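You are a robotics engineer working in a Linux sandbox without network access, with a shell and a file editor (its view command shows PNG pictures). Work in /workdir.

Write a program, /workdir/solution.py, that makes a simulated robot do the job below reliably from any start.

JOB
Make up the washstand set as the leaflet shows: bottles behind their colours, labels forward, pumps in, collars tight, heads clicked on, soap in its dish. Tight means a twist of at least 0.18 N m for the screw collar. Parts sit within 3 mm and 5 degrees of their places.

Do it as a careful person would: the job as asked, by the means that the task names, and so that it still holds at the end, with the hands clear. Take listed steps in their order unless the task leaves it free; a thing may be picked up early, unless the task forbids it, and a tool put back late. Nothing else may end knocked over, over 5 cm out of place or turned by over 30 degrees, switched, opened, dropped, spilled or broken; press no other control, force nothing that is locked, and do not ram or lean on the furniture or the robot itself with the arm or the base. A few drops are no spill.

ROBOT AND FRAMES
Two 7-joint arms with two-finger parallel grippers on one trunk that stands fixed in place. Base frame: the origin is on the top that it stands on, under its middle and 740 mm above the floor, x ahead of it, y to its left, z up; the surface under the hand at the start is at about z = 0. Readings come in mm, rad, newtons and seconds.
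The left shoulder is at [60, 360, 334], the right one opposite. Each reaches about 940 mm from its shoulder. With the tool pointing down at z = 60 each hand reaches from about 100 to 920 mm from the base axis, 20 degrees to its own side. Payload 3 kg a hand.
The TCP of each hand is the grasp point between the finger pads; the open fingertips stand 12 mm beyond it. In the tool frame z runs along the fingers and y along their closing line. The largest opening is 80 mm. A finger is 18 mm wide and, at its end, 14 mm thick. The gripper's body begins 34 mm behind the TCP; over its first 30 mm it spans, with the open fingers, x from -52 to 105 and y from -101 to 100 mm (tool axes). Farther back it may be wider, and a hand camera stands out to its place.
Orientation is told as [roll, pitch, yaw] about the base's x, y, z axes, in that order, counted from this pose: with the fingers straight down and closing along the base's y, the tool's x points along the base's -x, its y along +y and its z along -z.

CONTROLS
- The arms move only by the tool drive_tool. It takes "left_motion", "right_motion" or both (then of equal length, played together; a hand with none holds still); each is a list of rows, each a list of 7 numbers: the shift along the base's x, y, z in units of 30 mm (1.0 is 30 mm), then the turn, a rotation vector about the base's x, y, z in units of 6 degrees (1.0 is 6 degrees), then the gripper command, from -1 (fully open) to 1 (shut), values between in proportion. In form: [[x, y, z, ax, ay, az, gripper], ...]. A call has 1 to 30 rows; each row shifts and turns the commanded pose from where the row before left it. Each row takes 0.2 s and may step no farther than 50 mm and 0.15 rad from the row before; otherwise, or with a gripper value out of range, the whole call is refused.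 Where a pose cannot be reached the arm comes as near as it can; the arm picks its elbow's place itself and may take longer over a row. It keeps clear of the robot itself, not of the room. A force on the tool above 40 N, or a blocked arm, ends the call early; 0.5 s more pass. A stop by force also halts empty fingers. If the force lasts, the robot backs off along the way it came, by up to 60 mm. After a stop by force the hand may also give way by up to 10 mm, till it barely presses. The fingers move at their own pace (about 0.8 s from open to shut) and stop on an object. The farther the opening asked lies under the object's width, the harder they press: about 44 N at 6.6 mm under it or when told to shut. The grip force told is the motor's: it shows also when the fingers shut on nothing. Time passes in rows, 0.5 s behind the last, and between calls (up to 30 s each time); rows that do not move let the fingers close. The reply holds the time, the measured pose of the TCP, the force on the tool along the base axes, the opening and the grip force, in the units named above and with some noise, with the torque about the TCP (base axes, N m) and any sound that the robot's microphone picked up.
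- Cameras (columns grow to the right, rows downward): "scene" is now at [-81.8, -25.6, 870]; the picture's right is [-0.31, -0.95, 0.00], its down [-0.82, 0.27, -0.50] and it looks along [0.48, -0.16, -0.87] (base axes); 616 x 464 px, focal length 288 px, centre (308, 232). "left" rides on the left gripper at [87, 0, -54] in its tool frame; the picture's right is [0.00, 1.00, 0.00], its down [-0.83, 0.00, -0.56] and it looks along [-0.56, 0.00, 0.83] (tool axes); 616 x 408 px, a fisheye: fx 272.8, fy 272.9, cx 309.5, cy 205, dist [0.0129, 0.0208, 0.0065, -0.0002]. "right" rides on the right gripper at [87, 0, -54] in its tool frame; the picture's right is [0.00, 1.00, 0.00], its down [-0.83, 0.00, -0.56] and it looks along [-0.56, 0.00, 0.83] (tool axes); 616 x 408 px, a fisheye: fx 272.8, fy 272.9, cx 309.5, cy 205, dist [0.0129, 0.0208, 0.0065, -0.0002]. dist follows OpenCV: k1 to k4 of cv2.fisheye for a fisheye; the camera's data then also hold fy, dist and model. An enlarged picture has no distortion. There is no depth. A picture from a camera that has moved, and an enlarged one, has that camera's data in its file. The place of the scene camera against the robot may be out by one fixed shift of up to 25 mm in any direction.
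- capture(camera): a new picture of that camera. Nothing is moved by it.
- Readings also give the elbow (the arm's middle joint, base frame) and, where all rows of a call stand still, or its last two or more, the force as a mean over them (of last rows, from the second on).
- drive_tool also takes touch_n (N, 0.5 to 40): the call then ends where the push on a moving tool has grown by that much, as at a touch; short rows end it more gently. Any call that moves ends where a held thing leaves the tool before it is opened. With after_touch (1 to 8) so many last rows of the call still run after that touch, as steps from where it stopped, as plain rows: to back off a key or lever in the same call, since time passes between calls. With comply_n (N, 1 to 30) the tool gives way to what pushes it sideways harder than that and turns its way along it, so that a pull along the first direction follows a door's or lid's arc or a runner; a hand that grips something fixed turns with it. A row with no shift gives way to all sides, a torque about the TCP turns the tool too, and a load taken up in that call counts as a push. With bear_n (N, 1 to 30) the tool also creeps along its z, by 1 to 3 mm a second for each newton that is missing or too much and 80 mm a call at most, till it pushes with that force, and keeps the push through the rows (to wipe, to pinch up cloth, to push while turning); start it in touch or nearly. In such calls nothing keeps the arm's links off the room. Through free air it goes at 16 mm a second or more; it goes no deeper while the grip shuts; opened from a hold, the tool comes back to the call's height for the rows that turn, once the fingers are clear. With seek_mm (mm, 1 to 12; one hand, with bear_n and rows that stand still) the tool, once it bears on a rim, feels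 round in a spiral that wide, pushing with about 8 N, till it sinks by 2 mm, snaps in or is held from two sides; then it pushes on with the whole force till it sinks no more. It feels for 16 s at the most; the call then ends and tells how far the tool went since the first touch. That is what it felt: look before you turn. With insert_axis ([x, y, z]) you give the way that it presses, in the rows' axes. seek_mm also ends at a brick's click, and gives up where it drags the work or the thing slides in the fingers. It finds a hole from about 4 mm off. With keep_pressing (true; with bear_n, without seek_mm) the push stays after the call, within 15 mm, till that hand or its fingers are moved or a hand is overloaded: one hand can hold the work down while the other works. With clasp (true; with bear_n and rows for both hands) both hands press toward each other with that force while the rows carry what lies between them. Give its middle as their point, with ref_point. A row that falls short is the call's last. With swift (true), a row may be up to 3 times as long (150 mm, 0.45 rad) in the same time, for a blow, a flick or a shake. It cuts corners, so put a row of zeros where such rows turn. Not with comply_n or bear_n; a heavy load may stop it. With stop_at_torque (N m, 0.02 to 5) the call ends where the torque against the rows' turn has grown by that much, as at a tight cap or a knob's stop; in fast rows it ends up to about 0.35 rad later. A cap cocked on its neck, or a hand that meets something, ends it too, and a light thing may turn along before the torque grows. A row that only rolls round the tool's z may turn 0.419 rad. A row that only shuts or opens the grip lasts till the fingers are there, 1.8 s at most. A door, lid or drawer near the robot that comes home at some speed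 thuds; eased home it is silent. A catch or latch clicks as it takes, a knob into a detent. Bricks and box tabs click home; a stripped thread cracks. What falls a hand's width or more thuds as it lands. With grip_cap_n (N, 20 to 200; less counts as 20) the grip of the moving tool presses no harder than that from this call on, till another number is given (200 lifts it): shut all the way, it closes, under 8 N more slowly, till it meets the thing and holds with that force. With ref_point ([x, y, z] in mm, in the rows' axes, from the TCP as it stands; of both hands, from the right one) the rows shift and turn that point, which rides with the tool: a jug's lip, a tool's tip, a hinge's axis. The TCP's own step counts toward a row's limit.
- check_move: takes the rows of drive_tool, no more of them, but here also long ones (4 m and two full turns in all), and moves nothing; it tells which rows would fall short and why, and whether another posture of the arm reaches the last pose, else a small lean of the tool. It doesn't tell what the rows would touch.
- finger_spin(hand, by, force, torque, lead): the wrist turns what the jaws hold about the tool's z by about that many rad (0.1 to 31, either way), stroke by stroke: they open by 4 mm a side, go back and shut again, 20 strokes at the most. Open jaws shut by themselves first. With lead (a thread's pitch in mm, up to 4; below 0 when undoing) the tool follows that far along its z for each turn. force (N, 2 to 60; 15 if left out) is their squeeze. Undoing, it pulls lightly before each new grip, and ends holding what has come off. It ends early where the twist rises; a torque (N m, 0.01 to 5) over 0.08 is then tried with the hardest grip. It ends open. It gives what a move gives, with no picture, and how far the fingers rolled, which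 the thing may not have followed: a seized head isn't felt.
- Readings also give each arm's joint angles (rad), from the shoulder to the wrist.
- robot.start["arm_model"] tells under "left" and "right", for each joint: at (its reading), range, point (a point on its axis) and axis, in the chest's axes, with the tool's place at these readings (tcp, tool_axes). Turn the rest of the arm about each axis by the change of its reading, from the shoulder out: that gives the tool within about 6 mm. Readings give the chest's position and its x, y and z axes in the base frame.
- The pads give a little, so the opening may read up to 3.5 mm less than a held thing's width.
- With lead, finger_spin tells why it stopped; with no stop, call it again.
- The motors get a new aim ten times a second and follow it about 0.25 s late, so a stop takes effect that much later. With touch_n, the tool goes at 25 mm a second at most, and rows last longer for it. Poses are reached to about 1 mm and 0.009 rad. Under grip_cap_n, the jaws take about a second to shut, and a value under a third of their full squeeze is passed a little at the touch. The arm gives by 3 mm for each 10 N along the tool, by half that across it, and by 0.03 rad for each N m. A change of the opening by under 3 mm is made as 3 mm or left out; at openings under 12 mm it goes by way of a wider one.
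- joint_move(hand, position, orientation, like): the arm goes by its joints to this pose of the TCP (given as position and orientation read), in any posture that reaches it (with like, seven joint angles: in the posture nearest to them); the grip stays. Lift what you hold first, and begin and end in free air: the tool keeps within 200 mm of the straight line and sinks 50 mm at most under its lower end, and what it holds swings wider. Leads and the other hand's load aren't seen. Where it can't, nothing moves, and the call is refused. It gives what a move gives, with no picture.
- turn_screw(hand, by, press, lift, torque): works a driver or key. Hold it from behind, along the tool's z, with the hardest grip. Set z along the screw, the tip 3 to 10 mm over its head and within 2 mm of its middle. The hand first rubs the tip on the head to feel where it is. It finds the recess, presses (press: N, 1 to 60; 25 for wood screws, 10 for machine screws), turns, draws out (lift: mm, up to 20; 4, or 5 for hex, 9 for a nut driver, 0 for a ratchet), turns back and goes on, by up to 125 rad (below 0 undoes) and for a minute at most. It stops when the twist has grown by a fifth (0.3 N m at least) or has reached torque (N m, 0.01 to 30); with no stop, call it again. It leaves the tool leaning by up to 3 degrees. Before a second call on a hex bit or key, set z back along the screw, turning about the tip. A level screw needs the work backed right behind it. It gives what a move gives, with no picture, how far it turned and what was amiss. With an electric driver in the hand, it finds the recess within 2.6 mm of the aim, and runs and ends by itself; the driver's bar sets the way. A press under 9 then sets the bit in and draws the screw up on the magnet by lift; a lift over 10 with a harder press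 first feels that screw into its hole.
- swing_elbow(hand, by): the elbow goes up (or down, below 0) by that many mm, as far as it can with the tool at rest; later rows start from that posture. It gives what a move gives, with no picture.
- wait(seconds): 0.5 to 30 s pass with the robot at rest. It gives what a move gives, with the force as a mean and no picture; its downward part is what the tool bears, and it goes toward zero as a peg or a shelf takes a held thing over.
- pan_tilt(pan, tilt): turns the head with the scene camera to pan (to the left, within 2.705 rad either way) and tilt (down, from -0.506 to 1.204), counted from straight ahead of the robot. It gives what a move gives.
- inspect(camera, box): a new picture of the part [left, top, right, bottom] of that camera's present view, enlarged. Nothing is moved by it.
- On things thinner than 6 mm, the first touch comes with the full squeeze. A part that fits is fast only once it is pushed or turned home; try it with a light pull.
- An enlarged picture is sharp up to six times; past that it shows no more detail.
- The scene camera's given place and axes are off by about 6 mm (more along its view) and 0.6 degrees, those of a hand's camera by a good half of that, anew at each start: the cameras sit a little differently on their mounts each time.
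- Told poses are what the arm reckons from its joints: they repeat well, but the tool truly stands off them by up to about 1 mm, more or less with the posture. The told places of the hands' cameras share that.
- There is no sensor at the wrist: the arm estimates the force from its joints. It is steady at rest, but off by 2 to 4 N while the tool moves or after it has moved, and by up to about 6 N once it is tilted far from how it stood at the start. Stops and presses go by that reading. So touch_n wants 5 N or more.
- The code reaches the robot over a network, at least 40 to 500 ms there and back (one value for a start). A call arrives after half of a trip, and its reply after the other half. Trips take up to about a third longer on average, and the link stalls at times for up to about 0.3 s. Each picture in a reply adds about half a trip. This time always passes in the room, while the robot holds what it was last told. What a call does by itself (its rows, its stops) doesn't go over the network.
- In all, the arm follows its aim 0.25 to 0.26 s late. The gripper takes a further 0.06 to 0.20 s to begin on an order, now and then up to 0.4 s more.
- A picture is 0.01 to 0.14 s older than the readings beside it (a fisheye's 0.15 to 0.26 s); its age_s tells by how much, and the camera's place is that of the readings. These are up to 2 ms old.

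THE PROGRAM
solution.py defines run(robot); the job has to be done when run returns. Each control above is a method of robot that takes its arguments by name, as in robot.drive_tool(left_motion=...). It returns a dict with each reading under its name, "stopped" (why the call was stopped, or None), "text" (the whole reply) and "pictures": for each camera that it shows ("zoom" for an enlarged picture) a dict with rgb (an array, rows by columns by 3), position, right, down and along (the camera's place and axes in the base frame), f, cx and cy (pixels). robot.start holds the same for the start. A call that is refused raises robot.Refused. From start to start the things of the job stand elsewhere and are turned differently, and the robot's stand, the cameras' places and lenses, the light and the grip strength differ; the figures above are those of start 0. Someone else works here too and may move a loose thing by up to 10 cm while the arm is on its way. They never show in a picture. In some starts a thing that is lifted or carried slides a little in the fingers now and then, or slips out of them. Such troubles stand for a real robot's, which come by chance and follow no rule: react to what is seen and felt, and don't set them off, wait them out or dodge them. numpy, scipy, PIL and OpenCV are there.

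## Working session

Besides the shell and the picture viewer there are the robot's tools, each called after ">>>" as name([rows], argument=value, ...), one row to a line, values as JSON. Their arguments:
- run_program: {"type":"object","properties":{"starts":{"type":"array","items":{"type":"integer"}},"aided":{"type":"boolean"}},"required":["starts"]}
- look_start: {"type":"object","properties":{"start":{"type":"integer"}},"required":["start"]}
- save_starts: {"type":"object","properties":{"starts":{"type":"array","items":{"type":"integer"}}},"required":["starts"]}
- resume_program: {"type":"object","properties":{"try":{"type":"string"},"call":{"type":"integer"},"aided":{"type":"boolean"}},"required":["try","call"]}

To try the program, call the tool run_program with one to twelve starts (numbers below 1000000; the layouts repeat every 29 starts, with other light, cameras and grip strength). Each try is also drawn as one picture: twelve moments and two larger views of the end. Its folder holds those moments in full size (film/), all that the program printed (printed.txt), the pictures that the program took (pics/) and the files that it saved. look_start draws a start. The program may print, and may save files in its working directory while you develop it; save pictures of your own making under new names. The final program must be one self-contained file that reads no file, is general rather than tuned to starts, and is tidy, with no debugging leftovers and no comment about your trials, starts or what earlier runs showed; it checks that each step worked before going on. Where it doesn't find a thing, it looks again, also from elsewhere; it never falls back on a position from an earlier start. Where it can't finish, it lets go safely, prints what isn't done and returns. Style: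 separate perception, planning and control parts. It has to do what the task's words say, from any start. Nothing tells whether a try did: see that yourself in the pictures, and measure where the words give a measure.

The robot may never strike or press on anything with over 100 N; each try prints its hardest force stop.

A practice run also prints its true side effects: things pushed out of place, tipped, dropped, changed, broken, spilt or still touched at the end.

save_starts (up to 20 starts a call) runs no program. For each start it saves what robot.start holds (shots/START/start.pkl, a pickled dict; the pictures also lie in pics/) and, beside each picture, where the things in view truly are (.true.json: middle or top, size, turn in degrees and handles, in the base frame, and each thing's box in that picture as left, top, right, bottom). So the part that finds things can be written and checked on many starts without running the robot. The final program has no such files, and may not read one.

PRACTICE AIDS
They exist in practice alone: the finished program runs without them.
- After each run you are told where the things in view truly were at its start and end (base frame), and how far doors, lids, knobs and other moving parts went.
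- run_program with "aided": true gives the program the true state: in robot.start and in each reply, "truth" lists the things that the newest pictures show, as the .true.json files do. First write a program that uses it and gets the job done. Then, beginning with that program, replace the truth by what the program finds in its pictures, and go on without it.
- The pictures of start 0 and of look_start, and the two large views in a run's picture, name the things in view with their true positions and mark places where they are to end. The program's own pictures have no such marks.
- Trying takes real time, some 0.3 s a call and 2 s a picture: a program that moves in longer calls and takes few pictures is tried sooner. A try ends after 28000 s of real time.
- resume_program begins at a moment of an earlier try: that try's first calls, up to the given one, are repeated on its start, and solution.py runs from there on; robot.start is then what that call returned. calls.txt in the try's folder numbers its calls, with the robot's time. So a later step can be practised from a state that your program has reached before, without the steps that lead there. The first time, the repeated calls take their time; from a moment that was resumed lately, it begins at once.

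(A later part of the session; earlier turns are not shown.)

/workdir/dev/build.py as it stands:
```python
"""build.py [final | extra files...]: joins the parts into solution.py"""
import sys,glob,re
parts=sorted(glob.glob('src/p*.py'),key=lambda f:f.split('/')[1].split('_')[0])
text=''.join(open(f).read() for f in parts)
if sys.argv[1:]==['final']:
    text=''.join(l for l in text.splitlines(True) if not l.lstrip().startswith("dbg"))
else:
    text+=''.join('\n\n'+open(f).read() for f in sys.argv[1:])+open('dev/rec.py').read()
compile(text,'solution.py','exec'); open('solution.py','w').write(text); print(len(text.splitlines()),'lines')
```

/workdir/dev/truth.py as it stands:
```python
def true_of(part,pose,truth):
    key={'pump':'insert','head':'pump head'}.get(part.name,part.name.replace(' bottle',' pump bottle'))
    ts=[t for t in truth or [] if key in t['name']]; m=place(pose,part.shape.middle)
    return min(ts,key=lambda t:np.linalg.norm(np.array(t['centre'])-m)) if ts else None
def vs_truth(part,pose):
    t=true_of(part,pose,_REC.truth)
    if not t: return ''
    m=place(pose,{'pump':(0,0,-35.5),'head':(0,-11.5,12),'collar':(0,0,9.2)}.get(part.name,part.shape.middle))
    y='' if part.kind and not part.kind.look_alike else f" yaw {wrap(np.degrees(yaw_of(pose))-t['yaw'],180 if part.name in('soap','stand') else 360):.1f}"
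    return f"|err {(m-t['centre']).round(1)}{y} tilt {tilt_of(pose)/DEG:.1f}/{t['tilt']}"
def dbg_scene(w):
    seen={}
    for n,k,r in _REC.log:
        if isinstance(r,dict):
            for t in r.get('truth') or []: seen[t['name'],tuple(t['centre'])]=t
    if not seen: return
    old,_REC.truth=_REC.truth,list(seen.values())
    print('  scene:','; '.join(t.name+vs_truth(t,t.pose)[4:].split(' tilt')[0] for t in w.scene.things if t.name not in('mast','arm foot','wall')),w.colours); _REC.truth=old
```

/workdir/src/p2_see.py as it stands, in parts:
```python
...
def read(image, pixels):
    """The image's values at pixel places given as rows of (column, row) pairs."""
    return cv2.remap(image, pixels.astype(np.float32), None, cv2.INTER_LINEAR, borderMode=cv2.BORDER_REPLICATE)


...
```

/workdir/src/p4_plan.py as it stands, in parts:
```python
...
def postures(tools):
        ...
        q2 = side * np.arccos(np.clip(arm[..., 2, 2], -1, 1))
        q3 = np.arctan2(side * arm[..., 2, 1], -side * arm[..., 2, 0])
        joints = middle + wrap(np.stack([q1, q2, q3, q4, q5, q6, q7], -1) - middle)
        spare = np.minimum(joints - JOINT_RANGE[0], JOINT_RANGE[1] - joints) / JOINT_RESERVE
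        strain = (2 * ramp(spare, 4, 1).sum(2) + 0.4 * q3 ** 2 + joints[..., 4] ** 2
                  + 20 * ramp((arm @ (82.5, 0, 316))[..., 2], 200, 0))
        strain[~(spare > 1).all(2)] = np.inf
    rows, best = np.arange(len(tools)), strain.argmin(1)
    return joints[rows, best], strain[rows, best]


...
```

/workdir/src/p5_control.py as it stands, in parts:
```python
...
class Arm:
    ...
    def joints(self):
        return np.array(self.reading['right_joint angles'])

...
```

View /workdir/start0/pics/000_scene.png

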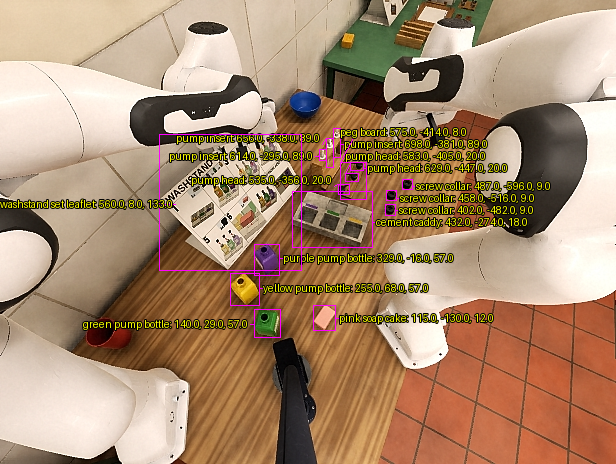

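```bash
cd /workdir && python3 - <<'E'
import re
p='src/p4_plan.py'; s=open(p).read()
s=s.replace("    return joints[rows, best], strain[rows, best]\n","    return np.nan_to_num(joints[rows, best]), strain[rows, best]\n")
open(p,'w').write(s)
E
python3 dev/build.py dev/truth.py
```

```text
1629 lines
```

>>> run_program(starts=[0], aided=true)

```text
start 0: the program ran to its end; ended at 2939 s after 1814 calls; force stops 0; side effects: none; picture: runs/013_start0/film.png
truly, at the start (base frame, mm): cement caddy middle [432.0, -274.0, 18.0], turned 50.0 degrees; yellow pump bottle middle [255.0, 68.0, 57.0], turned 28.0 degrees; pump insert middle [614.0, -295.0, 89.0], turned -46.0 degrees; green pump bottle middle [140.0, 29.0, 57.0], turned -28.0 degrees; pump insert middle [656.0, -338.0, 89.0], turned -46.0 degrees; purple pump bottle middle [329.0, -16.0, 57.0], turned -161.0 degrees; pump insert middle [698.0, -381.0, 89.0], turned -46.0 degrees; pink soap cake middle [115.0, -130.0, 12.0], turned 127.0 degrees; screw collar middle [402.0, -482.0, 9.0], turned -61.0 degrees; pump head middle [535.0, -356.0, 20.0], turned 24.0 degrees; screw collar middle [458.0, -516.0, 9.0], turned -18.0 degrees; pump head middle [583.0, -405.0, 20.0], turned 138.0 degrees; screw collar middle [487.0, -596.0, 9.0], turned -19.0 degrees; pump head middle [629.0, -447.0, 20.0], turned 138.0 degrees; washstand set leaflet middle [560.0, 8.0, 133.0], turned -51.0 degrees; peg board middle [575.0, -414.0, 8.0], turned -42.0 degrees
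truly, at the end (base frame, mm): cement caddy middle [432.0, -273.0, 18.0], turned 49.0 degrees; yellow pump bottle middle [354.0, -311.0, 69.0], turned 49.0 degrees; pump insert middle [406.0, -250.0, 89.0], turned 42.0 degrees; green pump bottle middle [406.0, -251.0, 69.0], turned 49.0 degrees; pump insert middle [458.0, -190.0, 89.0], turned -129.0 degrees; purple pump bottle middle [458.0, -189.0, 69.0], turned 49.0 degrees; pump insert middle [354.0, -311.0, 89.0], turned 50.0 degrees; pink soap cake middle [115.0, -130.0, 12.0], turned 127.0 degrees; screw collar middle [406.0, -251.0, 121.0], turned 51.0 degrees; pump head middle [468.0, -197.0, 163.0], turned 52.0 degrees; screw collar middle [458.0, -189.0, 121.0], turned 129.0 degrees; pump head middle [415.0, -258.0, 163.0], turned 50.0 degrees; screw collar middle [354.0, -311.0, 121.0], turned -146.0 degrees; pump head middle [363.0, -319.0, 159.0], turned 50.0 degrees; washstand set leaflet middle [560.0, 8.0, 133.0], turned -51.0 degrees
 0.4/0
  [1771] touch at 5.1
  [1775] check head score 0.91 seen 1.0 shift [-0.6   0.33  4.33] tilt 0.2 spin 0.7 |err [-1.8  0.8  0.9] yaw 0.8 tilt 0.2/0
  [1779] pushed True 0.4 [0.2, -0.6, -0.1]
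  [1782] check head score 0.88 seen 1.0 shift [ 1.09 -0.12  1.18] tilt 0.4 spin 0.6 |err [-1.8  0.6  0.7] yaw 0.8 tilt 0.4/0
  [1782] == head 2 cost 7.1 lean -10 t 2875.4
  [1787] take head score 0.94 seen 1.0 moved 1.2 |err [ 0.2 -0.3  0.8] yaw 1.1 tilt 0.0/0
  [1790] width 24.7 25.4 25.2
  [1795] held head score 0.84 seen 0.8 slip [-0.   -1.86  0.03] 3.0 |err [-0.  -1.2  1.3] yaw -1.4 tilt 1.5/0
  [1795] host pump score 1.0 sharp 1.0 seen 0.43 moved [ 1.56 -0.75 -0.  ] |err [ 0.6 -0.1  0.7] tilt 0.4/0
  [1797] touch at 4.2
  [1801] check head score 0.91 seen 1.0 shift [-0.33  0.64  3.71] tilt 0.5 spin 1.7 |err [ 0.4 -0.   0.4] yaw -0.2 tilt 0.5/1
  [1805] pushed True 0.5 [0.4, -1.1, 0.4]
  [1808] check head score 0.93 seen 1.0 shift [-1.43  0.4   1.6 ] tilt 0.3 spin 2.1 |err [-2.1  0.5  1.1] yaw 0.2 tilt 0.3/0
  [1808] == soap None cost 16.8 lean -20 t 2925.4
  [1814] REFUSED joint_move it found no way there; nothing moved
Traceback (most recent call last):
  File "solution.py", line 1626, in run
    try: _run(_REC)
         ~~~~^^^^^^
  File "solution.py", line 1576, in run
    Washstand(robot).make_up()
    ~~~~~~~~~~~~~~~~~~~~~~~~^^
  File "solution.py", line 1570, in make_up
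    self.install(SOAPS, None)
    ~~~~~~~~~~~~^^^^^^^^^^^^^
  File "solution.py", line 1481, in install
    self.take(part, pick, put, width, lift)
    ~~~~~~~~~^^^^^^^^^^^^^^^^^^^^^^^^^^^^^^
  File "solution.py", line 1360, in take
    self.travel(raised(part.pose @ pick, HOVER), min(80, width + PICK_PLAY))
    ~~~~~~~~~~~^^^^^^^^^^^^^^^^^^^^^^^^^^^^^^^^^^^^^^^^^^^^^^^^^^^^^^^^^^^^^
  File "solution.py", line 1248, in travel
    arm.follow(plan_route(obstacles, arm.joints, joints[0], arm.width, self.load))
    ~~~~~~~~~~^^^^^^^^^^^^^^^^^^^^^^^^^^^^^^^^^^^^^^^^^^^^^^^^^^^^^^^^^^^^^^^^^^^^
  File "solution.py", line 1198, in follow
    self.swing(joints)
    ~~~~~~~~~~^^^^^^^^
  File "solution.py", line 1184, in swing
    reply = self.call('joint_move', hand='right', position=tool[:3, 3].tolist(),
  File "solution.py", line 1137, in call
    raise Trouble(f'{control} was refused: {refusal}') from None
<run_path>.Trouble: joint_move was refused: it found no way there; nothing moved
calls 1814 pictures 74 cpu 36
```

```bash
cd /workdir && cut -c1-190 runs/013_start0/printed.txt | head -230
```

```text
  [18] leaflet 0.85
  [18] caddy 0.71
  [18] stand 0.87
  [27] calibrated 0.956400223588597 [-4.63 -1.03 -2.79] [-0.16 -0.42  0.16]
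  [29] pumps [np.float64(0.98), np.float64(1.0), np.float64(1.0)]
  [34] spot yellow 0.69 [252.  72.  70.] bottle 0.98 1.0
  [34] label [nan nan nan nan] None
  [36] label [nan  0. nan nan] None
  [38] label [nan  0. nan  0.] None
  [40] label [nan  0. nan  0.] None
  [42] label [ 1.  0. nan  0.] 0
  [44] spot green 0.71 [140.  32.  70.] bottle 0.79 1.0
  [44] label [ 0. nan nan nan] None
  [46] label [ 0. nan nan nan] None
  [50] label [0.    nan  nan 0.96] 3
  [52] spot purple 0.71 [328. -20.  70.] bottle 0.93 1.0
  [52] label [nan nan nan  0.] None
  [54] label [nan  0. nan  0.] None
  [56] label [ 0.  0. nan  0.] 2
  [58] spot pink 0.7 [ 116. -132.   17.] soap 0.78 1.0
  [62] spot black 0.67 [ 484. -592.   17.] collar 0.81 1.0
  [64] spot black 0.62 [ 456. -512.   17.] collar 0.81 1.0
  [66] spot black 0.6 [ 536. -344.   17.] head 0.88 1.0
  [68] spot black 0.59 [ 628. -456.   17.] head 0.86 1.0
  [70] spot black 0.58 [ 580. -412.   17.] head 0.86 1.0
  [72] spot black 0.56 [ 400. -480.   17.] collar 0.96 1.0
  scene: leaflet [  3.6   2.7 -18. ] yaw -0.3; caddy [-0.1  0.4  0. ] yaw 0.1; stand [-0.3  0.7  0. ] yaw -0.0; pump [-0.6  0.4 -0.5]; pump [-0.3  0.7 -0.5]; pump [-0.   0.9 -0.5]; yellow bo
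  [72] == yellow bottle 0 cost 7.5 lean 10 t 113.5
  [80] take yellow bottle score 0.88 seen 1.0 moved 1.4 |err [-0.3 -0.  -0.3] yaw 0.0 tilt 0.1/0
  [83] width 51.5 52 24.9
  [91] held yellow bottle score 0.86 seen 0.69 slip [ 0.27 -0.72 -0.64] 1.2 |err [-1.  -0.   0.1] yaw 1.3 tilt 0.2/0
  [91] host caddy score 0.97 sharp 0.97 seen 0.9 moved [-0.42 -0.16 -0.02] |err [-0.5  0.3 -0. ] yaw 0.0 tilt 0.1/0
  [95] touch at -0.3
  [98] check yellow bottle score 1.0 seen 0.83 shift [0.59 0.39 0.62] tilt 0.5 spin -0.2 |err [-0.9  0.2  0.1] yaw -0.2 tilt 0.5/0
  [98] == green bottle 1 cost 6.8 lean 0 t 161.1
  [104] take green bottle score 0.92 seen 1.0 moved 1.0 |err [-0.1 -0.8 -0.4] yaw -0.1 tilt 0.1/0
  [108] width 51.5 52 25.5
  [115] held green bottle score 0.87 seen 0.66 slip [ 2.03 -0.23 -0.03] 1.3 |err [-0.   0.6  0.7] yaw 0.4 tilt 1.0/0
  [115] host caddy score 0.94 sharp 0.94 seen 0.54 moved [-0.15 -0.51 -0.07] |err [-0.6 -0.3 -0.1] yaw 0.1 tilt 0.0/0
  [118] touch at 1.0
  [121] check green bottle score 0.94 seen 0.82 shift [0.22 0.33 0.64] tilt 0.5 spin -0.1 |err [0.1 0.3 0. ] yaw 0.0 tilt 0.5/0
  [121] == purple bottle 2 cost 6.7 lean 0 t 196.8
  [126] take purple bottle score 0.9 seen 1.0 moved 1.0 |err [ 0.1  0.6 -0.6] yaw -0.1 tilt 0.2/0
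  [130] width 51.5 52 25.6
  [134] held purple bottle score 0.87 seen 0.6 slip [1.19 0.95 1.6 ] 1.7 |err [-0.5 -0.3  1.2] yaw 1.1 tilt 1.5/1
  [134] host caddy score 0.93 sharp 0.93 seen 0.34 moved [ 0.29  0.19 -0.11] |err [-0.3 -0.1 -0.2] yaw 0.2 tilt 0.0/0
  [137] touch at 1.6
  [140] check purple bottle score 0.95 seen 0.82 shift [ 0.61 -0.01  0.56] tilt 0.4 spin -0.9 |err [ 0.1 -0.3 -0.2] yaw 0.3 tilt 0.4/0
  [140] == pump 0 cost 2.7 lean 10 t 228.7
  [145] take pump score 0.96 seen 0.56 moved 0.6 |err [-1.2  0.5 -0.5] tilt 0.1/0
  [148] width 12.9 14 21.5
  [153] held pump score 0.79 seen 0.71 slip [ 1.36 -0.47 -0.22] 0.4 |err [0.2 0.1 0. ] tilt 0.4/0
  [153] host yellow bottle score 0.9 sharp 1.0 seen 0.83 moved [ 0.79 -0.29  0.01] |err [-0.  -0.1  0.1] yaw -0.3 tilt 0.4/0
  [156] touch at -0.5
  [159] check pump score 1.0 seen 0.49 shift [-0.   -0.27 -0.09] tilt 0.3 spin -0.0 |err [-0.3 -0.1  0. ] tilt 0.3/0
  [159] == pump 1 cost 2.7 lean 0 t 268.6
  [162] take pump score 1.0 seen 0.44 moved 0.6 |err [-0.6  0.6 -0.5] tilt 0.1/0
  [165] width 12.7 14 21.8
  [169] held pump score 0.55 seen 0.76 slip [ 3.54 -1.97 -4.19] 0.4 |err [ 3.5  1.4 -3.9] tilt 0.1/0
  [169] host green bottle score 0.84 sharp 0.82 seen 0.71 moved [-0.18  0.75  0.02] |err [-0.1  1.   0. ] yaw -0.1 tilt 0.6/0
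  [171] held pump score 0.55 seen 0.76 slip [ 0.65 -0.16 -0.05] 0.4 |err [ 3.2  1.7 -4.1] tilt 0.4/0
  [171] host green bottle score 0.91 sharp 0.95 seen 0.76 moved [ 0.46 -0.2   0.  ] |err [0.4 0.9 0. ] yaw 0.0 tilt 0.5/0
  [174] touch at -2.8
  [177] check pump score 0.75 seen 0.51 shift [-0.05  1.01 -0.34] tilt 0.5 spin 0.0 |err [-0.7  0.6 -0.3] tilt 0.5/0
  [177] == pump 2 cost 2.6 lean 0 t 302.6
  [180] take pump score 0.94 seen 0.48 moved 0.9 |err [ 0.6  0.7 -0.5] tilt 0.0/0
  [184] width 12.7 14 21.7
  [190] held pump score 0.56 seen 0.75 slip [ 0.68 -0.08 -1.07] 1.1 |err [ 0.6  0.4 -0.4] tilt 1.1/0
  [190] host purple bottle score 0.92 sharp 0.91 seen 0.72 moved [-0.08  0.53  0.  ] |err [ 0.1  0.2 -0.2] yaw 0.6 tilt 0.4/0
  [193] touch at -0.6
  [196] check pump score 0.94 seen 0.58 shift [ 0.65  0.22 -0.1 ] tilt 0.4 spin -0.0 |err [-0.5  0.4 -0.3] tilt 0.4/0
  [196] == collar 0 cost 6.8 lean 10 t 339.9
  [202] take collar score 0.95 seen 1.0 moved 1.1 |err [-0.3  1.3  0.3] tilt 0.0/0
  [206] width 30.9 32 21.7
  [211] held collar score 0.94 seen 0.72 slip [ 0.84  0.09 -0.41] 0.5 |err [0.1 0.2 0.1] tilt 0.2/0
  [211] host pump score 1.0 sharp 1.0 seen 0.65 moved [-0.17  0.48 -0.07] |err [-0.5  0.3 -0. ] tilt 0.3/0
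  [214] touch at -0.7
  [217] check collar score 0.76 seen 0.74 shift [-0.16 -0.61 -0.08] tilt 0.5 spin 0.0 |err [-0.6 -0.5  1.1] tilt 0.5/0
  [217] strokes of 120 lean 0
  [223] stroke 120 twist 0 z 118.5 width 43.7 q [-0.93 -1.02  1.42  2.93  1.3   1.07  1.16]
  [227] stroke 240 twist 0 z 117.6 width 43.9 q [-0.92 -1.01  1.43  2.93  1.3   1.05  1.15]
  [231] stroke 360 twist 0 z 116.6 width 43.9 q [-0.93 -1.01  1.44  2.93  1.31  1.05  1.16]
  [235] stroke 481 twist 0 z 115.6 width 43.8 q [-0.93 -1.01  1.45  2.93  1.32  1.05  1.15]
  [239] stroke 601 twist 0 z 114.7 width 43.8 q [-0.94 -1.01  1.46  2.93  1.33  1.04  1.15]
  [251] stroke 721 twist 0.022 z 113.7 width 43.7 q [-0.94 -1.01  1.46  2.92  1.33  1.04  1.14]
  [263] stroke 841 twist 0.08 z 112.7 width 43.8 q [-0.94 -1.    1.47  2.93  1.35  1.04  1.14]
  [275] stroke 961 twist 0.212 z 112.0 width 43.7 q [-0.95 -1.    1.48  2.92  1.34  1.04  1.14]
  [278] drive_tool: stopped in row 11 (right hand): the torque grew by the amount asked; the commanded pose is now the measured one
  [287] stroke 1034 twist -0.005 z 112.0 width 43.6 q [-0.92 -0.92  1.45  2.94  1.3   0.95  0.35]
  [290] drive_tool: stopped in row 3 (right hand): the torque grew by the amount asked; the commanded pose is now the measured one
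  [299] stroke 1046 twist -0.003 z 112.0 width 43.6 q [-0.88 -0.79  1.37  2.94  1.19  0.84 -0.67]
  [311] stroke 1166 twist 0.295 z 112.0 width 43.7 q [-0.93 -1.01  1.45  2.93  1.32  1.05  1.15]
  [323] stroke 1195 twist 0.295 z 112.0 width 43.7 q [-0.89 -0.83  1.39  2.94  1.22  0.89 -0.37]
  [325] check collar score 0.83 seen 0.63 shift [-0.64 -0.12  0.06] tilt 1.3 spin 0.0 |err [-1.2  0.4  0.3] tilt 1.3/0
  [325] == collar 1 cost 5.7 lean 0 t 583.5
  [329] take collar score 0.92 seen 1.0 moved 1.0 |err [ 0.3 -0.2  0.2] tilt 0.1/0
  [332] width 31.5 32 20.5
  [337] held collar score 0.96 seen 0.72 slip [-0.01 -0.67 -0.45] 0.5 |err [ 0.  -0.3 -0.1] tilt 0.4/0
  [337] host pump score 1.0 sharp 1.0 seen 0.88 moved [ 0.27 -1.84 -0.03] |err [-0.5 -0.2 -0.3] tilt 0.4/0
  [340] touch at -0.8
  [343] check collar score 0.83 seen 0.68 shift [ 0.93 -0.12 -0.33] tilt 0.2 spin -0.0 |err [ 0.3 -0.5  0.5] tilt 0.2/0
  [343] strokes of 120 lean 0
  [349] stroke 120 twist 0 z 118.5 width 44.5 q [ 0.1  -0.13  0.23  2.85  0.07  0.43  0.51]
  [353] stroke 241 twist 0 z 117.6 width 43.6 q [ 0.1  -0.13  0.22  2.85  0.08  0.42  0.51]
  [357] stroke 361 twist 0 z 116.6 width 43.6 q [ 0.11 -0.13  0.21  2.85  0.07  0.41  0.52]
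  [361] stroke 481 twist 0 z 115.6 width 44.5 q [ 0.11 -0.12  0.21  2.85  0.07  0.41  0.52]
  [365] stroke 602 twist 0 z 114.7 width 44.5 q [ 0.11 -0.11  0.2   2.85  0.07  0.41  0.52]
  [377] stroke 722 twist 0.023 z 113.7 width 44.5 q [ 0.12 -0.11  0.2   2.85  0.06  0.4   0.52]
  [389] stroke 842 twist 0.08 z 112.7 width 44.5 q [ 0.12 -0.1   0.2   2.85  0.05  0.39  0.54]
  [401] stroke 962 twist 0.232 z 112.0 width 44.1 q [ 0.12 -0.1   0.19  2.85  0.06  0.38  0.53]
  [413] stroke 992 twist 0.037 z 112.0 width 43.9 q [ 0.26 -0.09  0.05  2.85  0.02  0.39 -1.01]
  [416] drive_tool: stopped in row 3 (right hand): the torque grew by the amount asked; the commanded pose is now the measured one
  [425] stroke 1004 twist -0.007 z 112.0 width 44.2 q [ 0.28 -0.09  0.02  2.85  0.01  0.39 -1.33]
  [428] drive_tool: stopped in row 4 (right hand): the torque grew by the amount asked; the commanded pose is now the measured one
  [437] stroke 1015 twist 0.005 z 112.0 width 44.2 q [ 0.28 -0.11  0.02  2.85  0.01  0.41 -1.34]
  [440] drive_tool: stopped in row 4 (right hand): the torque grew by the amount asked; the commanded pose is now the measured one
  [449] stroke 1027 twist 0.003 z 112.0 width 44.2 q [ 0.28 -0.11  0.02  2.85  0.01  0.41 -1.34]
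  [452] drive_tool: stopped in row 8 (right hand): the torque grew by the amount asked; the commanded pose is now the measured one
  [461] stroke 1070 twist -0.023 z 112.0 width 44.3 q [ 0.23 -0.12  0.08  2.85  0.02  0.41 -0.79]
  [464] drive_tool: stopped in row 4 (right hand): the torque grew by the amount asked; the commanded pose is now the measured one
  [473] stroke 1082 twist -0.007 z 112.0 width 44.2 q [ 0.28 -0.11  0.02  2.85  0.    0.41 -1.33]
  [485] stroke 1201 twist 0.068 z 112.0 width 44.3 q [ 0.11 -0.12  0.21  2.85  0.07  0.41  0.52]
  [488] drive_tool: stopped in row 4 (right hand): the torque grew by the amount asked; the commanded pose is now the measured one
  [497] stroke 1213 twist -0.008 z 112.0 width 44.2 q [ 0.28 -0.11  0.02  2.85  0.01  0.41 -1.33]
  [500] drive_tool: stopped in row 4 (right hand): the torque grew by the amount asked; the commanded pose is now the measured one
  [509] stroke 1224 twist 0.003 z 112.0 width 44.1 q [ 0.29 -0.11  0.02  2.85  0.01  0.41 -1.35]
  [512] drive_tool: stopped in row 3 (right hand): the torque grew by the amount asked; the commanded pose is now the measured one
  [521] stroke 1234 twist 0.003 z 112.0 width 43.9 q [ 0.29 -0.11  0.02  2.85  0.01  0.41 -1.37]
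  [524] drive_tool: stopped in row 3 (right hand): the torque grew by the amount asked; the commanded pose is now the measured one
  [533] stroke 1244 twist -0.003 z 112.0 width 43.7 q [ 0.29 -0.11  0.01  2.85  0.    0.41 -1.39]
  [536] drive_tool: stopped in row 3 (right hand): the torque grew by the amount asked; the commanded pose is now the measured one
  [545] stroke 1254 twist 0.005 z 112.0 width 43.6 q [ 0.29 -0.11  0.01  2.85  0.    0.41 -1.38]
  [548] drive_tool: stopped in row 3 (right hand): the torque grew by the amount asked; the commanded pose is now the measured one
  [557] stroke 1265 twist 0.0 z 112.0 width 43.8 q [ 0.29 -0.11  0.02  2.85  0.    0.41 -1.34]
  [560] drive_tool: stopped in row 3 (right hand): the torque grew by the amount asked; the commanded pose is now the measured one
  [569] stroke 1275 twist -0.03 z 112.0 width 43.7 q [ 0.29 -0.11  0.02  2.85 -0.    0.41 -1.35]
  [572] drive_tool: stopped in row 4 (right hand): the torque grew by the amount asked; the commanded pose is now the measured one
  [581] stroke 1286 twist 0.04 z 112.0 width 43.7 q [ 0.29 -0.11  0.02  2.85 -0.    0.41 -1.34]
  [584] drive_tool: stopped in row 3 (right hand): the torque grew by the amount asked; the commanded pose is now the measured one
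  [593] stroke 1296 twist -0.003 z 112.0 width 43.6 q [ 0.29 -0.11  0.02  2.85 -0.    0.41 -1.34]
  [596] drive_tool: stopped in row 4 (right hand): the torque grew by the amount asked; the commanded pose is now the measured one
  [605] stroke 1307 twist -0.003 z 112.0 width 43.7 q [ 0.28 -0.11  0.02  2.85 -0.01  0.41 -1.33]
  [608] drive_tool: stopped in row 4 (right hand): the torque grew by the amount asked; the commanded pose is now the measured one
  [617] stroke 1319 twist 0.0 z 112.0 width 43.7 q [ 0.29 -0.12  0.02  2.85  0.    0.41 -1.34]
  [620] drive_tool: stopped in row 4 (right hand): the torque grew by the amount asked; the commanded pose is now the measured one
  [629] stroke 1330 twist -0.017 z 112.0 width 43.7 q [ 0.29 -0.11  0.02  2.85 -0.    0.41 -1.33]
  [632] drive_tool: stopped in row 4 (right hand): the torque grew by the amount asked; the commanded pose is now the measured one
  [641] stroke 1340 twist 0.005 z 112.0 width 43.7 q [ 0.29 -0.11  0.01  2.85  0.01  0.4  -1.36]
  [644] drive_tool: stopped in row 3 (right hand): the torque grew by the amount asked; the commanded pose is now the measured one
  [653] stroke 1351 twist 0.0 z 112.0 width 44.5 q [ 0.29 -0.11  0.01  2.85  0.01  0.41 -1.36]
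  [656] drive_tool: stopped in row 3 (right hand): the torque grew by the amount asked; the commanded pose is now the measured one
  [665] stroke 1362 twist 0.0 z 112.0 width 44.5 q [ 0.29 -0.12  0.01  2.85  0.01  0.41 -1.35]
  [668] drive_tool: stopped in row 4 (right hand): the torque grew by the amount asked; the commanded pose is now the measured one
  [677] stroke 1374 twist 0.0 z 112.0 width 43.7 q [ 0.29 -0.11  0.02  2.85  0.01  0.41 -1.32]
  [680] drive_tool: stopped in row 4 (right hand): the torque grew by the amount asked; the commanded pose is now the measured one
  [689] stroke 1385 twist 0.002 z 112.0 width 43.7 q [ 0.29 -0.11  0.01  2.85  0.    0.41 -1.34]
  [692] drive_tool: stopped in row 4 (right hand): the torque grew by the amount asked; the commanded pose is now the measured one
  [701] stroke 1397 twist 0.0 z 112.0 width 43.7 q [ 0.29 -0.11  0.02  2.85  0.    0.41 -1.33]
  [704] drive_tool: stopped in row 3 (right hand): the torque grew by the amount asked; the commanded pose is now the measured one
  [713] stroke 1408 twist 0.0 z 112.0 width 43.7 q [ 0.29 -0.11  0.01  2.85  0.    0.41 -1.34]
  [716] drive_tool: stopped in row 3 (right hand): the torque grew by the amount asked; the commanded pose is now the measured one
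  [725] stroke 1419 twist 0.002 z 112.0 width 43.6 q [ 0.29 -0.11  0.01  2.85 -0.01  0.41 -1.34]
  [728] drive_tool: stopped in row 4 (right hand): the torque grew by the amount asked; the commanded pose is now the measured one
  [737] stroke 1432 twist -0.01 z 112.0 width 43.7 q [ 0.29 -0.11  0.02  2.85  0.01  0.41 -1.32]
  [740] drive_tool: stopped in row 4 (right hand): the torque grew by the amount asked; the commanded pose is now the measured one
  [749] stroke 1444 twist 0.003 z 112.0 width 43.7 q [ 0.29 -0.11  0.01  2.85  0.01  0.41 -1.32]
  [752] drive_tool: stopped in row 4 (right hand): the torque grew by the amount asked; the commanded pose is now the measured one
  [761] stroke 1457 twist -0.008 z 112.0 width 43.8 q [ 0.29 -0.11  0.02  2.85 -0.    0.41 -1.3 ]
  [764] drive_tool: stopped in row 4 (right hand): the torque grew by the amount asked; the commanded pose is now the measured one
  [773] stroke 1469 twist -0.01 z 112.0 width 43.7 q [ 0.29 -0.11  0.02  2.85  0.01  0.41 -1.33]
  [776] drive_tool: stopped in row 4 (right hand): the torque grew by the amount asked; the commanded pose is now the measured one
  [785] stroke 1482 twist -0.027 z 112.0 width 43.8 q [ 0.29 -0.11  0.02  2.85  0.    0.41 -1.31]
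  [788] drive_tool: stopped in row 4 (right hand): the torque grew by the amount asked; the commanded pose is now the measured one
  [797] stroke 1495 twist 0.003 z 112.0 width 43.7 q [ 0.29 -0.11  0.01  2.85  0.    0.41 -1.32]
  [800] drive_tool: stopped in row 4 (right hand): the torque grew by the amount asked; the commanded pose is now the measured one
  [809] stroke 1507 twist 0.0 z 112.0 width 43.7 q [ 0.29 -0.11  0.02  2.85  0.    0.41 -1.32]
  [812] drive_tool: stopped in row 4 (right hand): the torque grew by the amount asked; the commanded pose is now the measured one
  [821] stroke 1520 twist -0.013 z 112.0 width 43.7 q [ 0.29 -0.11  0.01  2.85  0.01  0.41 -1.32]
  [824] drive_tool: stopped in row 4 (right hand): the torque grew by the amount asked; the commanded pose is now the measured one
  [833] stroke 1533 twist -0.005 z 112.0 width 43.7 q [ 0.29 -0.11  0.02  2.85 -0.    0.41 -1.31]
  [836] drive_tool: stopped in row 3 (right hand): the torque grew by the amount asked; the commanded pose is now the measured one
  [845] stroke 1546 twist -0.005 z 112.0 width 44.5 q [ 0.29 -0.11  0.02  2.85  0.    0.41 -1.31]
  [848] drive_tool: stopped in row 3 (right hand): the torque grew by the amount asked; the commanded pose is now the measured one
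  [857] stroke 1559 twist -0.05 z 112.0 width 44.5 q [ 0.29 -0.11  0.01  2.85  0.01  0.41 -1.32]
  [860] drive_tool: stopped in row 3 (right hand): the torque grew by the amount asked; the commanded pose is now the measured one
  [869] stroke 1572 twist 0.015 z 112.0 width 44.5 q [ 0.29 -0.11  0.01  2.85  0.    0.41 -1.31]
  [872] drive_tool: stopped in row 3 (right hand): the torque grew by the amount asked; the commanded pose is now the measured one
  [881] stroke 1585 twist 0.003 z 112.0 width 44.5 q [ 0.29 -0.11  0.01  2.85  0.    0.41 -1.31]
  [884] drive_tool: stopped in row 2 (right hand): the torque grew by the amount asked; the commanded pose is now the measured one
  [893] stroke 1595 twist -0.138 z 112.0 width 44.5 q [ 0.3  -0.11  0.    2.85 -0.    0.41 -1.46]
  [896] drive_tool: stopped in row 4 (right hand): the torque grew by the amount asked; the commanded pose is now the measured one
  [905] stroke 1605 twist -0.005 z 112.0 width 43.7 q [ 0.29 -0.11  0.01  2.85 -0.    0.41 -1.34]
  [908] drive_tool: stopped in row 4 (right hand): the torque grew by the amount asked; the commanded pose is now the measured one
  [917] stroke 1617 twist -0.015 z 112.0 width 43.7 q [ 0.29 -0.12  0.01  2.85 -0.    0.41 -1.33]
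  [920] drive_tool: stopped in row 4 (right hand): the torque grew by the amount asked; the commanded pose is now the measured one
  [929] stroke 1628 twist 0.002 z 112.0 width 43.7 q [ 0.29 -0.11  0.01  2.85 -0.    0.41 -1.33]
  [932] drive_tool: stopped in row 4 (right hand): the torque grew by the amount asked; the commanded pose is now the measured one
  [941] stroke 1640 twist -0.003 z 112.0 width 43.7 q [ 0.29 -0.12  0.01  2.85 -0.    0.41 -1.33]
  [944] drive_tool: stopped in row 4 (right hand): the torque grew by the amount asked; the commanded pose is now the measured one
  [953] stroke 1652 twist -0.02 z 112.0 width 43.7 q [ 0.29 -0.11  0.01  2.85 -0.01  0.41 -1.32]
  [956] drive_tool: stopped in row 3 (right hand): the torque grew by the amount asked; the commanded pose is now the measured one
  [965] stroke 1662 twist -0.008 z 112.0 width 43.6 q [ 0.29 -0.11  0.01  2.85 -0.01  0.41 -1.34]
  [968] drive_tool: stopped in row 3 (right hand): the torque grew by the amount asked; the commanded pose is now the measured one
  [977] stroke 1674 twist 0.002 z 112.0 width 44.5 q [ 0.29 -0.11  0.01  2.85  0.01  0.41 -1.33]
  [980] drive_tool: stopped in row 3 (right hand): the torque grew by the amount asked; the commanded pose is now the measured one
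  [989] stroke 1686 twist 0.003 z 112.0 width 43.6 q [ 0.29 -0.11  0.01  2.85  0.01  0.41 -1.32]
  [992] drive_tool: stopped in row 3 (right hand): the torque grew by the amount asked; the commanded pose is now the measured one
  [1001] stroke 1698 twist -0.01 z 112.0 width 44.5 q [ 0.29 -0.11  0.01  2.85  0.01  0.41 -1.33]
  [1004] drive_tool: stopped in row 3 (right hand): the torque grew by the amount asked; the commanded pose is now the measured one
  [1013] stroke 1710 twist -0.002 z 112.0 width 43.6 q [ 0.29 -0.11  0.01  2.85 -0.    0.41 -1.32]
  [1016] drive_tool: stopped in row 4 (right hand): the torque grew by the amount asked; the commanded pose is now the measured one
  [1025] stroke 1723 twist -0.003 z 112.0 width 43.8 q [ 0.29 -0.11  0.01  2.85  0.01  0.41 -1.31]
  [1028] drive_tool: stopped in row 4 (right hand): the torque grew by the amount asked; the commanded pose is now the measured one
  [1037] stroke 1737 twist 0.0 z 112.0 width 43.8 q [ 0.29 -0.12  0.01  2.85  0.    0.41 -1.3 ]
  [1040] drive_tool: stopped in row 3 (right hand): the torque grew by the amount asked; the commanded pose is now the measured one
  [1049] stroke 1749 twist 0.0 z 112.0 width 44.5 q [ 0.29 -0.11  0.01  2.85  0.    0.41 -1.31]
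  [1052] drive_tool: stopped in row 3 (right hand): the torque grew by the amount asked; the commanded pose is now the measured one
  [1061] stroke 1761 twist 0.008 z 112.0 width 44.5 q [ 0.29 -0.11  0.01  2.85 -0.    0.41 -1.32]
  [1064] drive_tool: stopped in row 3 (right hand): the torque grew by the amount asked; the commanded pose is now the measured one
  [1073] stroke 1774 twist 0.0 z 112.0 width 44.5 q [ 0.29 -0.11  0.02  2.85  0.    0.41 -1.31]
  [1076] drive_tool: stopped in row 3 (right hand): the torque grew by the amount asked; the commanded pose is now the measured one
  [1085] stroke 1786 twist 0.003 z 112.0 width 44.5 q [ 0.29 -0.11  0.01  2.85 -0.    0.41 -1.32]
  [1088] drive_tool: stopped in row 3 (right hand): the torque grew by the amount asked; the commanded pose is now the measured one
  [1097] stroke 1799 twist 0.005 z 112.0 width 44.5 q [ 0.29 -0.11  0.01  2.85 -0.    0.41 -1.31]
  [1100] drive_tool: stopped in row 3 (right hand): the torque grew by the amount asked; the commanded pose is now the measured one
  [1109] stroke 1812 twist 0.007 z 112.0 width 44.5 q [ 0.29 -0.11  0.01  2.85  0.    0.41 -1.31]
  [1112] check collar score 0.83 seen 0.63 shift [ 0.24  1.73 -0.29] tilt 0.7 spin -0.0 |err [ 0.4  0.2 -0.1] tilt 0.7/0
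  [1112] == collar 2 cost 5.7 lean 0 t 1805.6
  [1117] take collar score 0.94 seen 1.0 moved 1.0 |err [ 0.3 -0.1  0.1] tilt 0.0/0
  [1120] width 30.8 32 21.8
```

View /workdir/runs/013_start0/film.png

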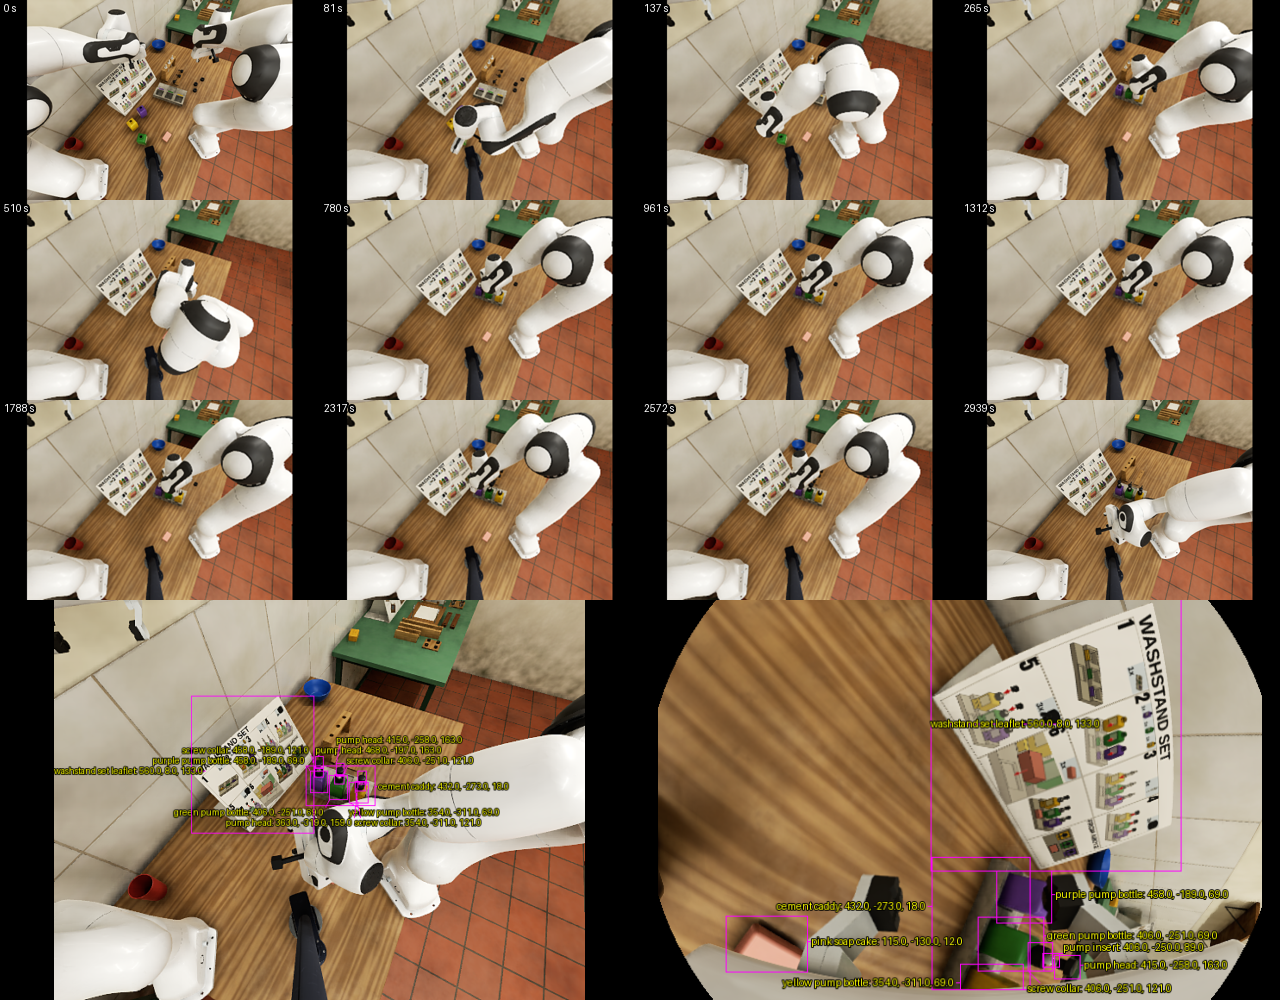

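```bash
cd /workdir && grep -n "" runs/013_start0/printed.txt | grep -A40 "== head 0" | cut -c1-200 | head -32; grep -n "collar 2" -A22 runs/013_start0/printed.txt | cut -c1-110 | grep stroke; ls -la --time-style=full-iso runs/013_start0 | head; ls -la --time-style=full-iso solution.py; cat runs/013_start0/calls.txt | sed -n '1740,1760p' | cut -c1-250
```

```text
333:  [1732] == head 0 cost 4.3 lean 10 t 2786.2
334:  [1737] take head score 0.94 seen 1.0 moved 1.6 |err [-0.8 -0.5  1.4] yaw -0.0 tilt 0.0/0
335:  [1740] width 24.6 25.4 25.7
336:  [1745] held head score 0.99 seen 0.69 slip [ 0.59  0.56 -0.3 ] 0.6 |err [-1.8  1.2  0.7] yaw -0.1 tilt 0.1/0
337:  [1745] host pump score 0.55 sharp 0.71 seen 0.35 moved [0.19 1.26 0.  ] |err [0.7 0.6 1. ] tilt 0.3/0
338:  [1747] touch at 3.0
339:  [1751] check head score 0.88 seen 1.0 shift [-1.    0.48  2.44] tilt 0.5 spin 0.4 |err [-1.6  1.5  1.5] yaw 0.6 tilt 0.5/1
340:  [1755] drive_tool: heard: snap
341:  [1755] pushed True -4.0 [0.8, -1.3, 2.0]
342:  [1758] check head score 0.88 seen 1.0 shift [ 0.34 -1.5  -2.73] tilt 0.4 spin 1.1 |err [-1.   0.1  1.7] yaw 1.3 tilt 0.4/0
343:  [1758] == head 1 cost 4.2 lean 0 t 2832.2
344:  [1762] take head score 0.93 seen 1.0 moved 1.5 |err [-0.5 -1.1  1.4] yaw 0.5 tilt 0.0/0
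345:  [1765] width 24.6 25.4 25.3
346:  [1769] held head score 0.98 seen 0.59 slip [-0.08  0.1  -0.86] 0.6 |err [-1.2  0.8  0.6] yaw -0.0 tilt 0.3/0
347:  [1769] host pump score 0.55 sharp 0.95 seen 0.4 moved [-0.3   2.24 -0.02] |err [0.2 1.  0.6] tilt 0.4/0
348:  [1771] touch at 5.1
349:  [1775] check head score 0.91 seen 1.0 shift [-0.6   0.33  4.33] tilt 0.2 spin 0.7 |err [-1.8  0.8  0.9] yaw 0.8 tilt 0.2/0
350:  [1779] pushed True 0.4 [0.2, -0.6, -0.1]
351:  [1782] check head score 0.88 seen 1.0 shift [ 1.09 -0.12  1.18] tilt 0.4 spin 0.6 |err [-1.8  0.6  0.7] yaw 0.8 tilt 0.4/0
352:  [1782] == head 2 cost 7.1 lean -10 t 2875.4
353:  [1787] take head score 0.94 seen 1.0 moved 1.2 |err [ 0.2 -0.3  0.8] yaw 1.1 tilt 0.0/0
354:  [1790] width 24.7 25.4 25.2
355:  [1795] held head score 0.84 seen 0.8 slip [-0.   -1.86  0.03] 3.0 |err [-0.  -1.2  1.3] yaw -1.4 tilt 1.5/0
356:  [1795] host pump score 1.0 sharp 1.0 seen 0.43 moved [ 1.56 -0.75 -0.  ] |err [ 0.6 -0.1  0.7] tilt 0.4/0
357:  [1797] touch at 4.2
358:  [1801] check head score 0.91 seen 1.0 shift [-0.33  0.64  3.71] tilt 0.5 spin 1.7 |err [ 0.4 -0.   0.4] yaw -0.2 tilt 0.5/1
359:  [1805] pushed True 0.5 [0.4, -1.1, 0.4]
360:  [1808] check head score 0.93 seen 1.0 shift [-1.43  0.4   1.6 ] tilt 0.3 spin 2.1 |err [-2.1  0.5  1.1] yaw 0.2 tilt 0.3/0
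361:  [1808] == soap None cost 16.8 lean -20 t 2925.4
362:  [1814] REFUSED joint_move it found no way there; nothing moved
363:Traceback (most recent call last):
364:  File "solution.py", line 1626, in run
235-  [1131] strokes of 120 lean 0
236-  [1137] stroke 120 twist 0 z 118.5 width 43.8 q [ 0.4   0.04  0.    2.62 -0.    0.48  1.72]
237-  [1141] stroke 240 twist 0 z 117.6 width 43.9 q [ 0.38  0.04  0.03  2.63 -0.    0.47  1.72]
238-  [1145] stroke 360 twist 0 z 116.6 width 43.9 q [ 0.36  0.05  0.04  2.63 -0.01  0.47  1.72]
239-  [1149] stroke 480 twist 0 z 115.6 width 43.9 q [ 0.35  0.05  0.06  2.63 -0.01  0.46  1.73]
240-  [1153] stroke 600 twist 0 z 114.7 width 43.9 q [ 0.34  0.06  0.07  2.63 -0.01  0.45  1.72]
241-  [1165] stroke 720 twist 0.027 z 113.7 width 43.9 q [ 0.33  0.07  0.07  2.63 -0.02  0.45  1.73]
242-  [1177] stroke 840 twist 0.002 z 112.7 width 43.9 q [ 0.33  0.07  0.07  2.63 -0.02  0.45  1.73]
243-  [1189] stroke 960 twist 0.115 z 112.0 width 43.6 q [ 0.33  0.07  0.07  2.63 -0.02  0.44  1.74]
245-  [1201] stroke 973 twist 0.003 z 112.0 width 44.1 q [ 0.21  0.07  0.19  2.63 -0.03  0.43 -0.13]
246-  [1213] stroke 1093 twist 0.183 z 112.0 width 44.5 q [ 0.29  0.05  0.11  2.63 -0.01  0.46  1.73]
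248-  [1225] stroke 1108 twist 0.0 z 112.0 width 44.1 q [ 0.21  0.06  0.19  2.63 -0.02  0.46 -0.11]
249-  [1237] stroke 1227 twist 0.043 z 112.0 width 44.5 q [ 0.29  0.06  0.11  2.63 -0.02  0.46  1.72]
total 47620
drwxr-xr-x  4 agent agent     4096 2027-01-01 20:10:01.824277317 +0000 .
drwxr-xr-x 33 agent agent     4096 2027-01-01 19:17:20.180179563 +0000 ..
-rw-r--r--  1 agent agent    37745 1970-01-01 00:00:00.000000000 +0000 calls.txt
drwxr-xr-x  2 agent agent     4096 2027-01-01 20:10:01.700277314 +0000 film
-rw-r--r--  1 agent agent  1637294 1970-01-01 00:00:00.000000000 +0000 film.png
-rw-r--r--  1 agent agent 46939911 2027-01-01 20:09:15.332275880 +0000 log.pkl
drwxr-xr-x  2 agent agent     4096 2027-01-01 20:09:07.070810715 +0000 pics
-rw-r--r--  1 agent agent    36909 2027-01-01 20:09:15.336275880 +0000 printed.txt
-rw-r--r--  1 agent agent    80846 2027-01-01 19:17:20.187402293 +0000 solution.py
-rw-r--r-- 1 agent agent 80846 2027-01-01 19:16:59.652003899 +0000 solution.py
1740 2799.7 s drive_tool
1741 2801.4 s drive_tool
1742 2803.1 s drive_tool
1743 2805.1 s joint_move
1744 2807.1 s joint_move
1745 2807.2 s inspect
1746 2808.5 s drive_tool
1747 2811.6 s drive_tool
1748 2813.2 s drive_tool
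1749 2814.3 s drive_tool
1750 2816.4 s drive_tool
1751 2816.6 s inspect
1752 2819.5 s joint_move
1753 2822.0 s drive_tool
1754 2823.9 s drive_tool
1755 2828.6 s drive_tool
1756 2830.7 s drive_tool
1757 2832.2 s drive_tool
1758 2832.4 s inspect
1759 2835.3 s joint_move
1760 2837.2 s joint_move
```

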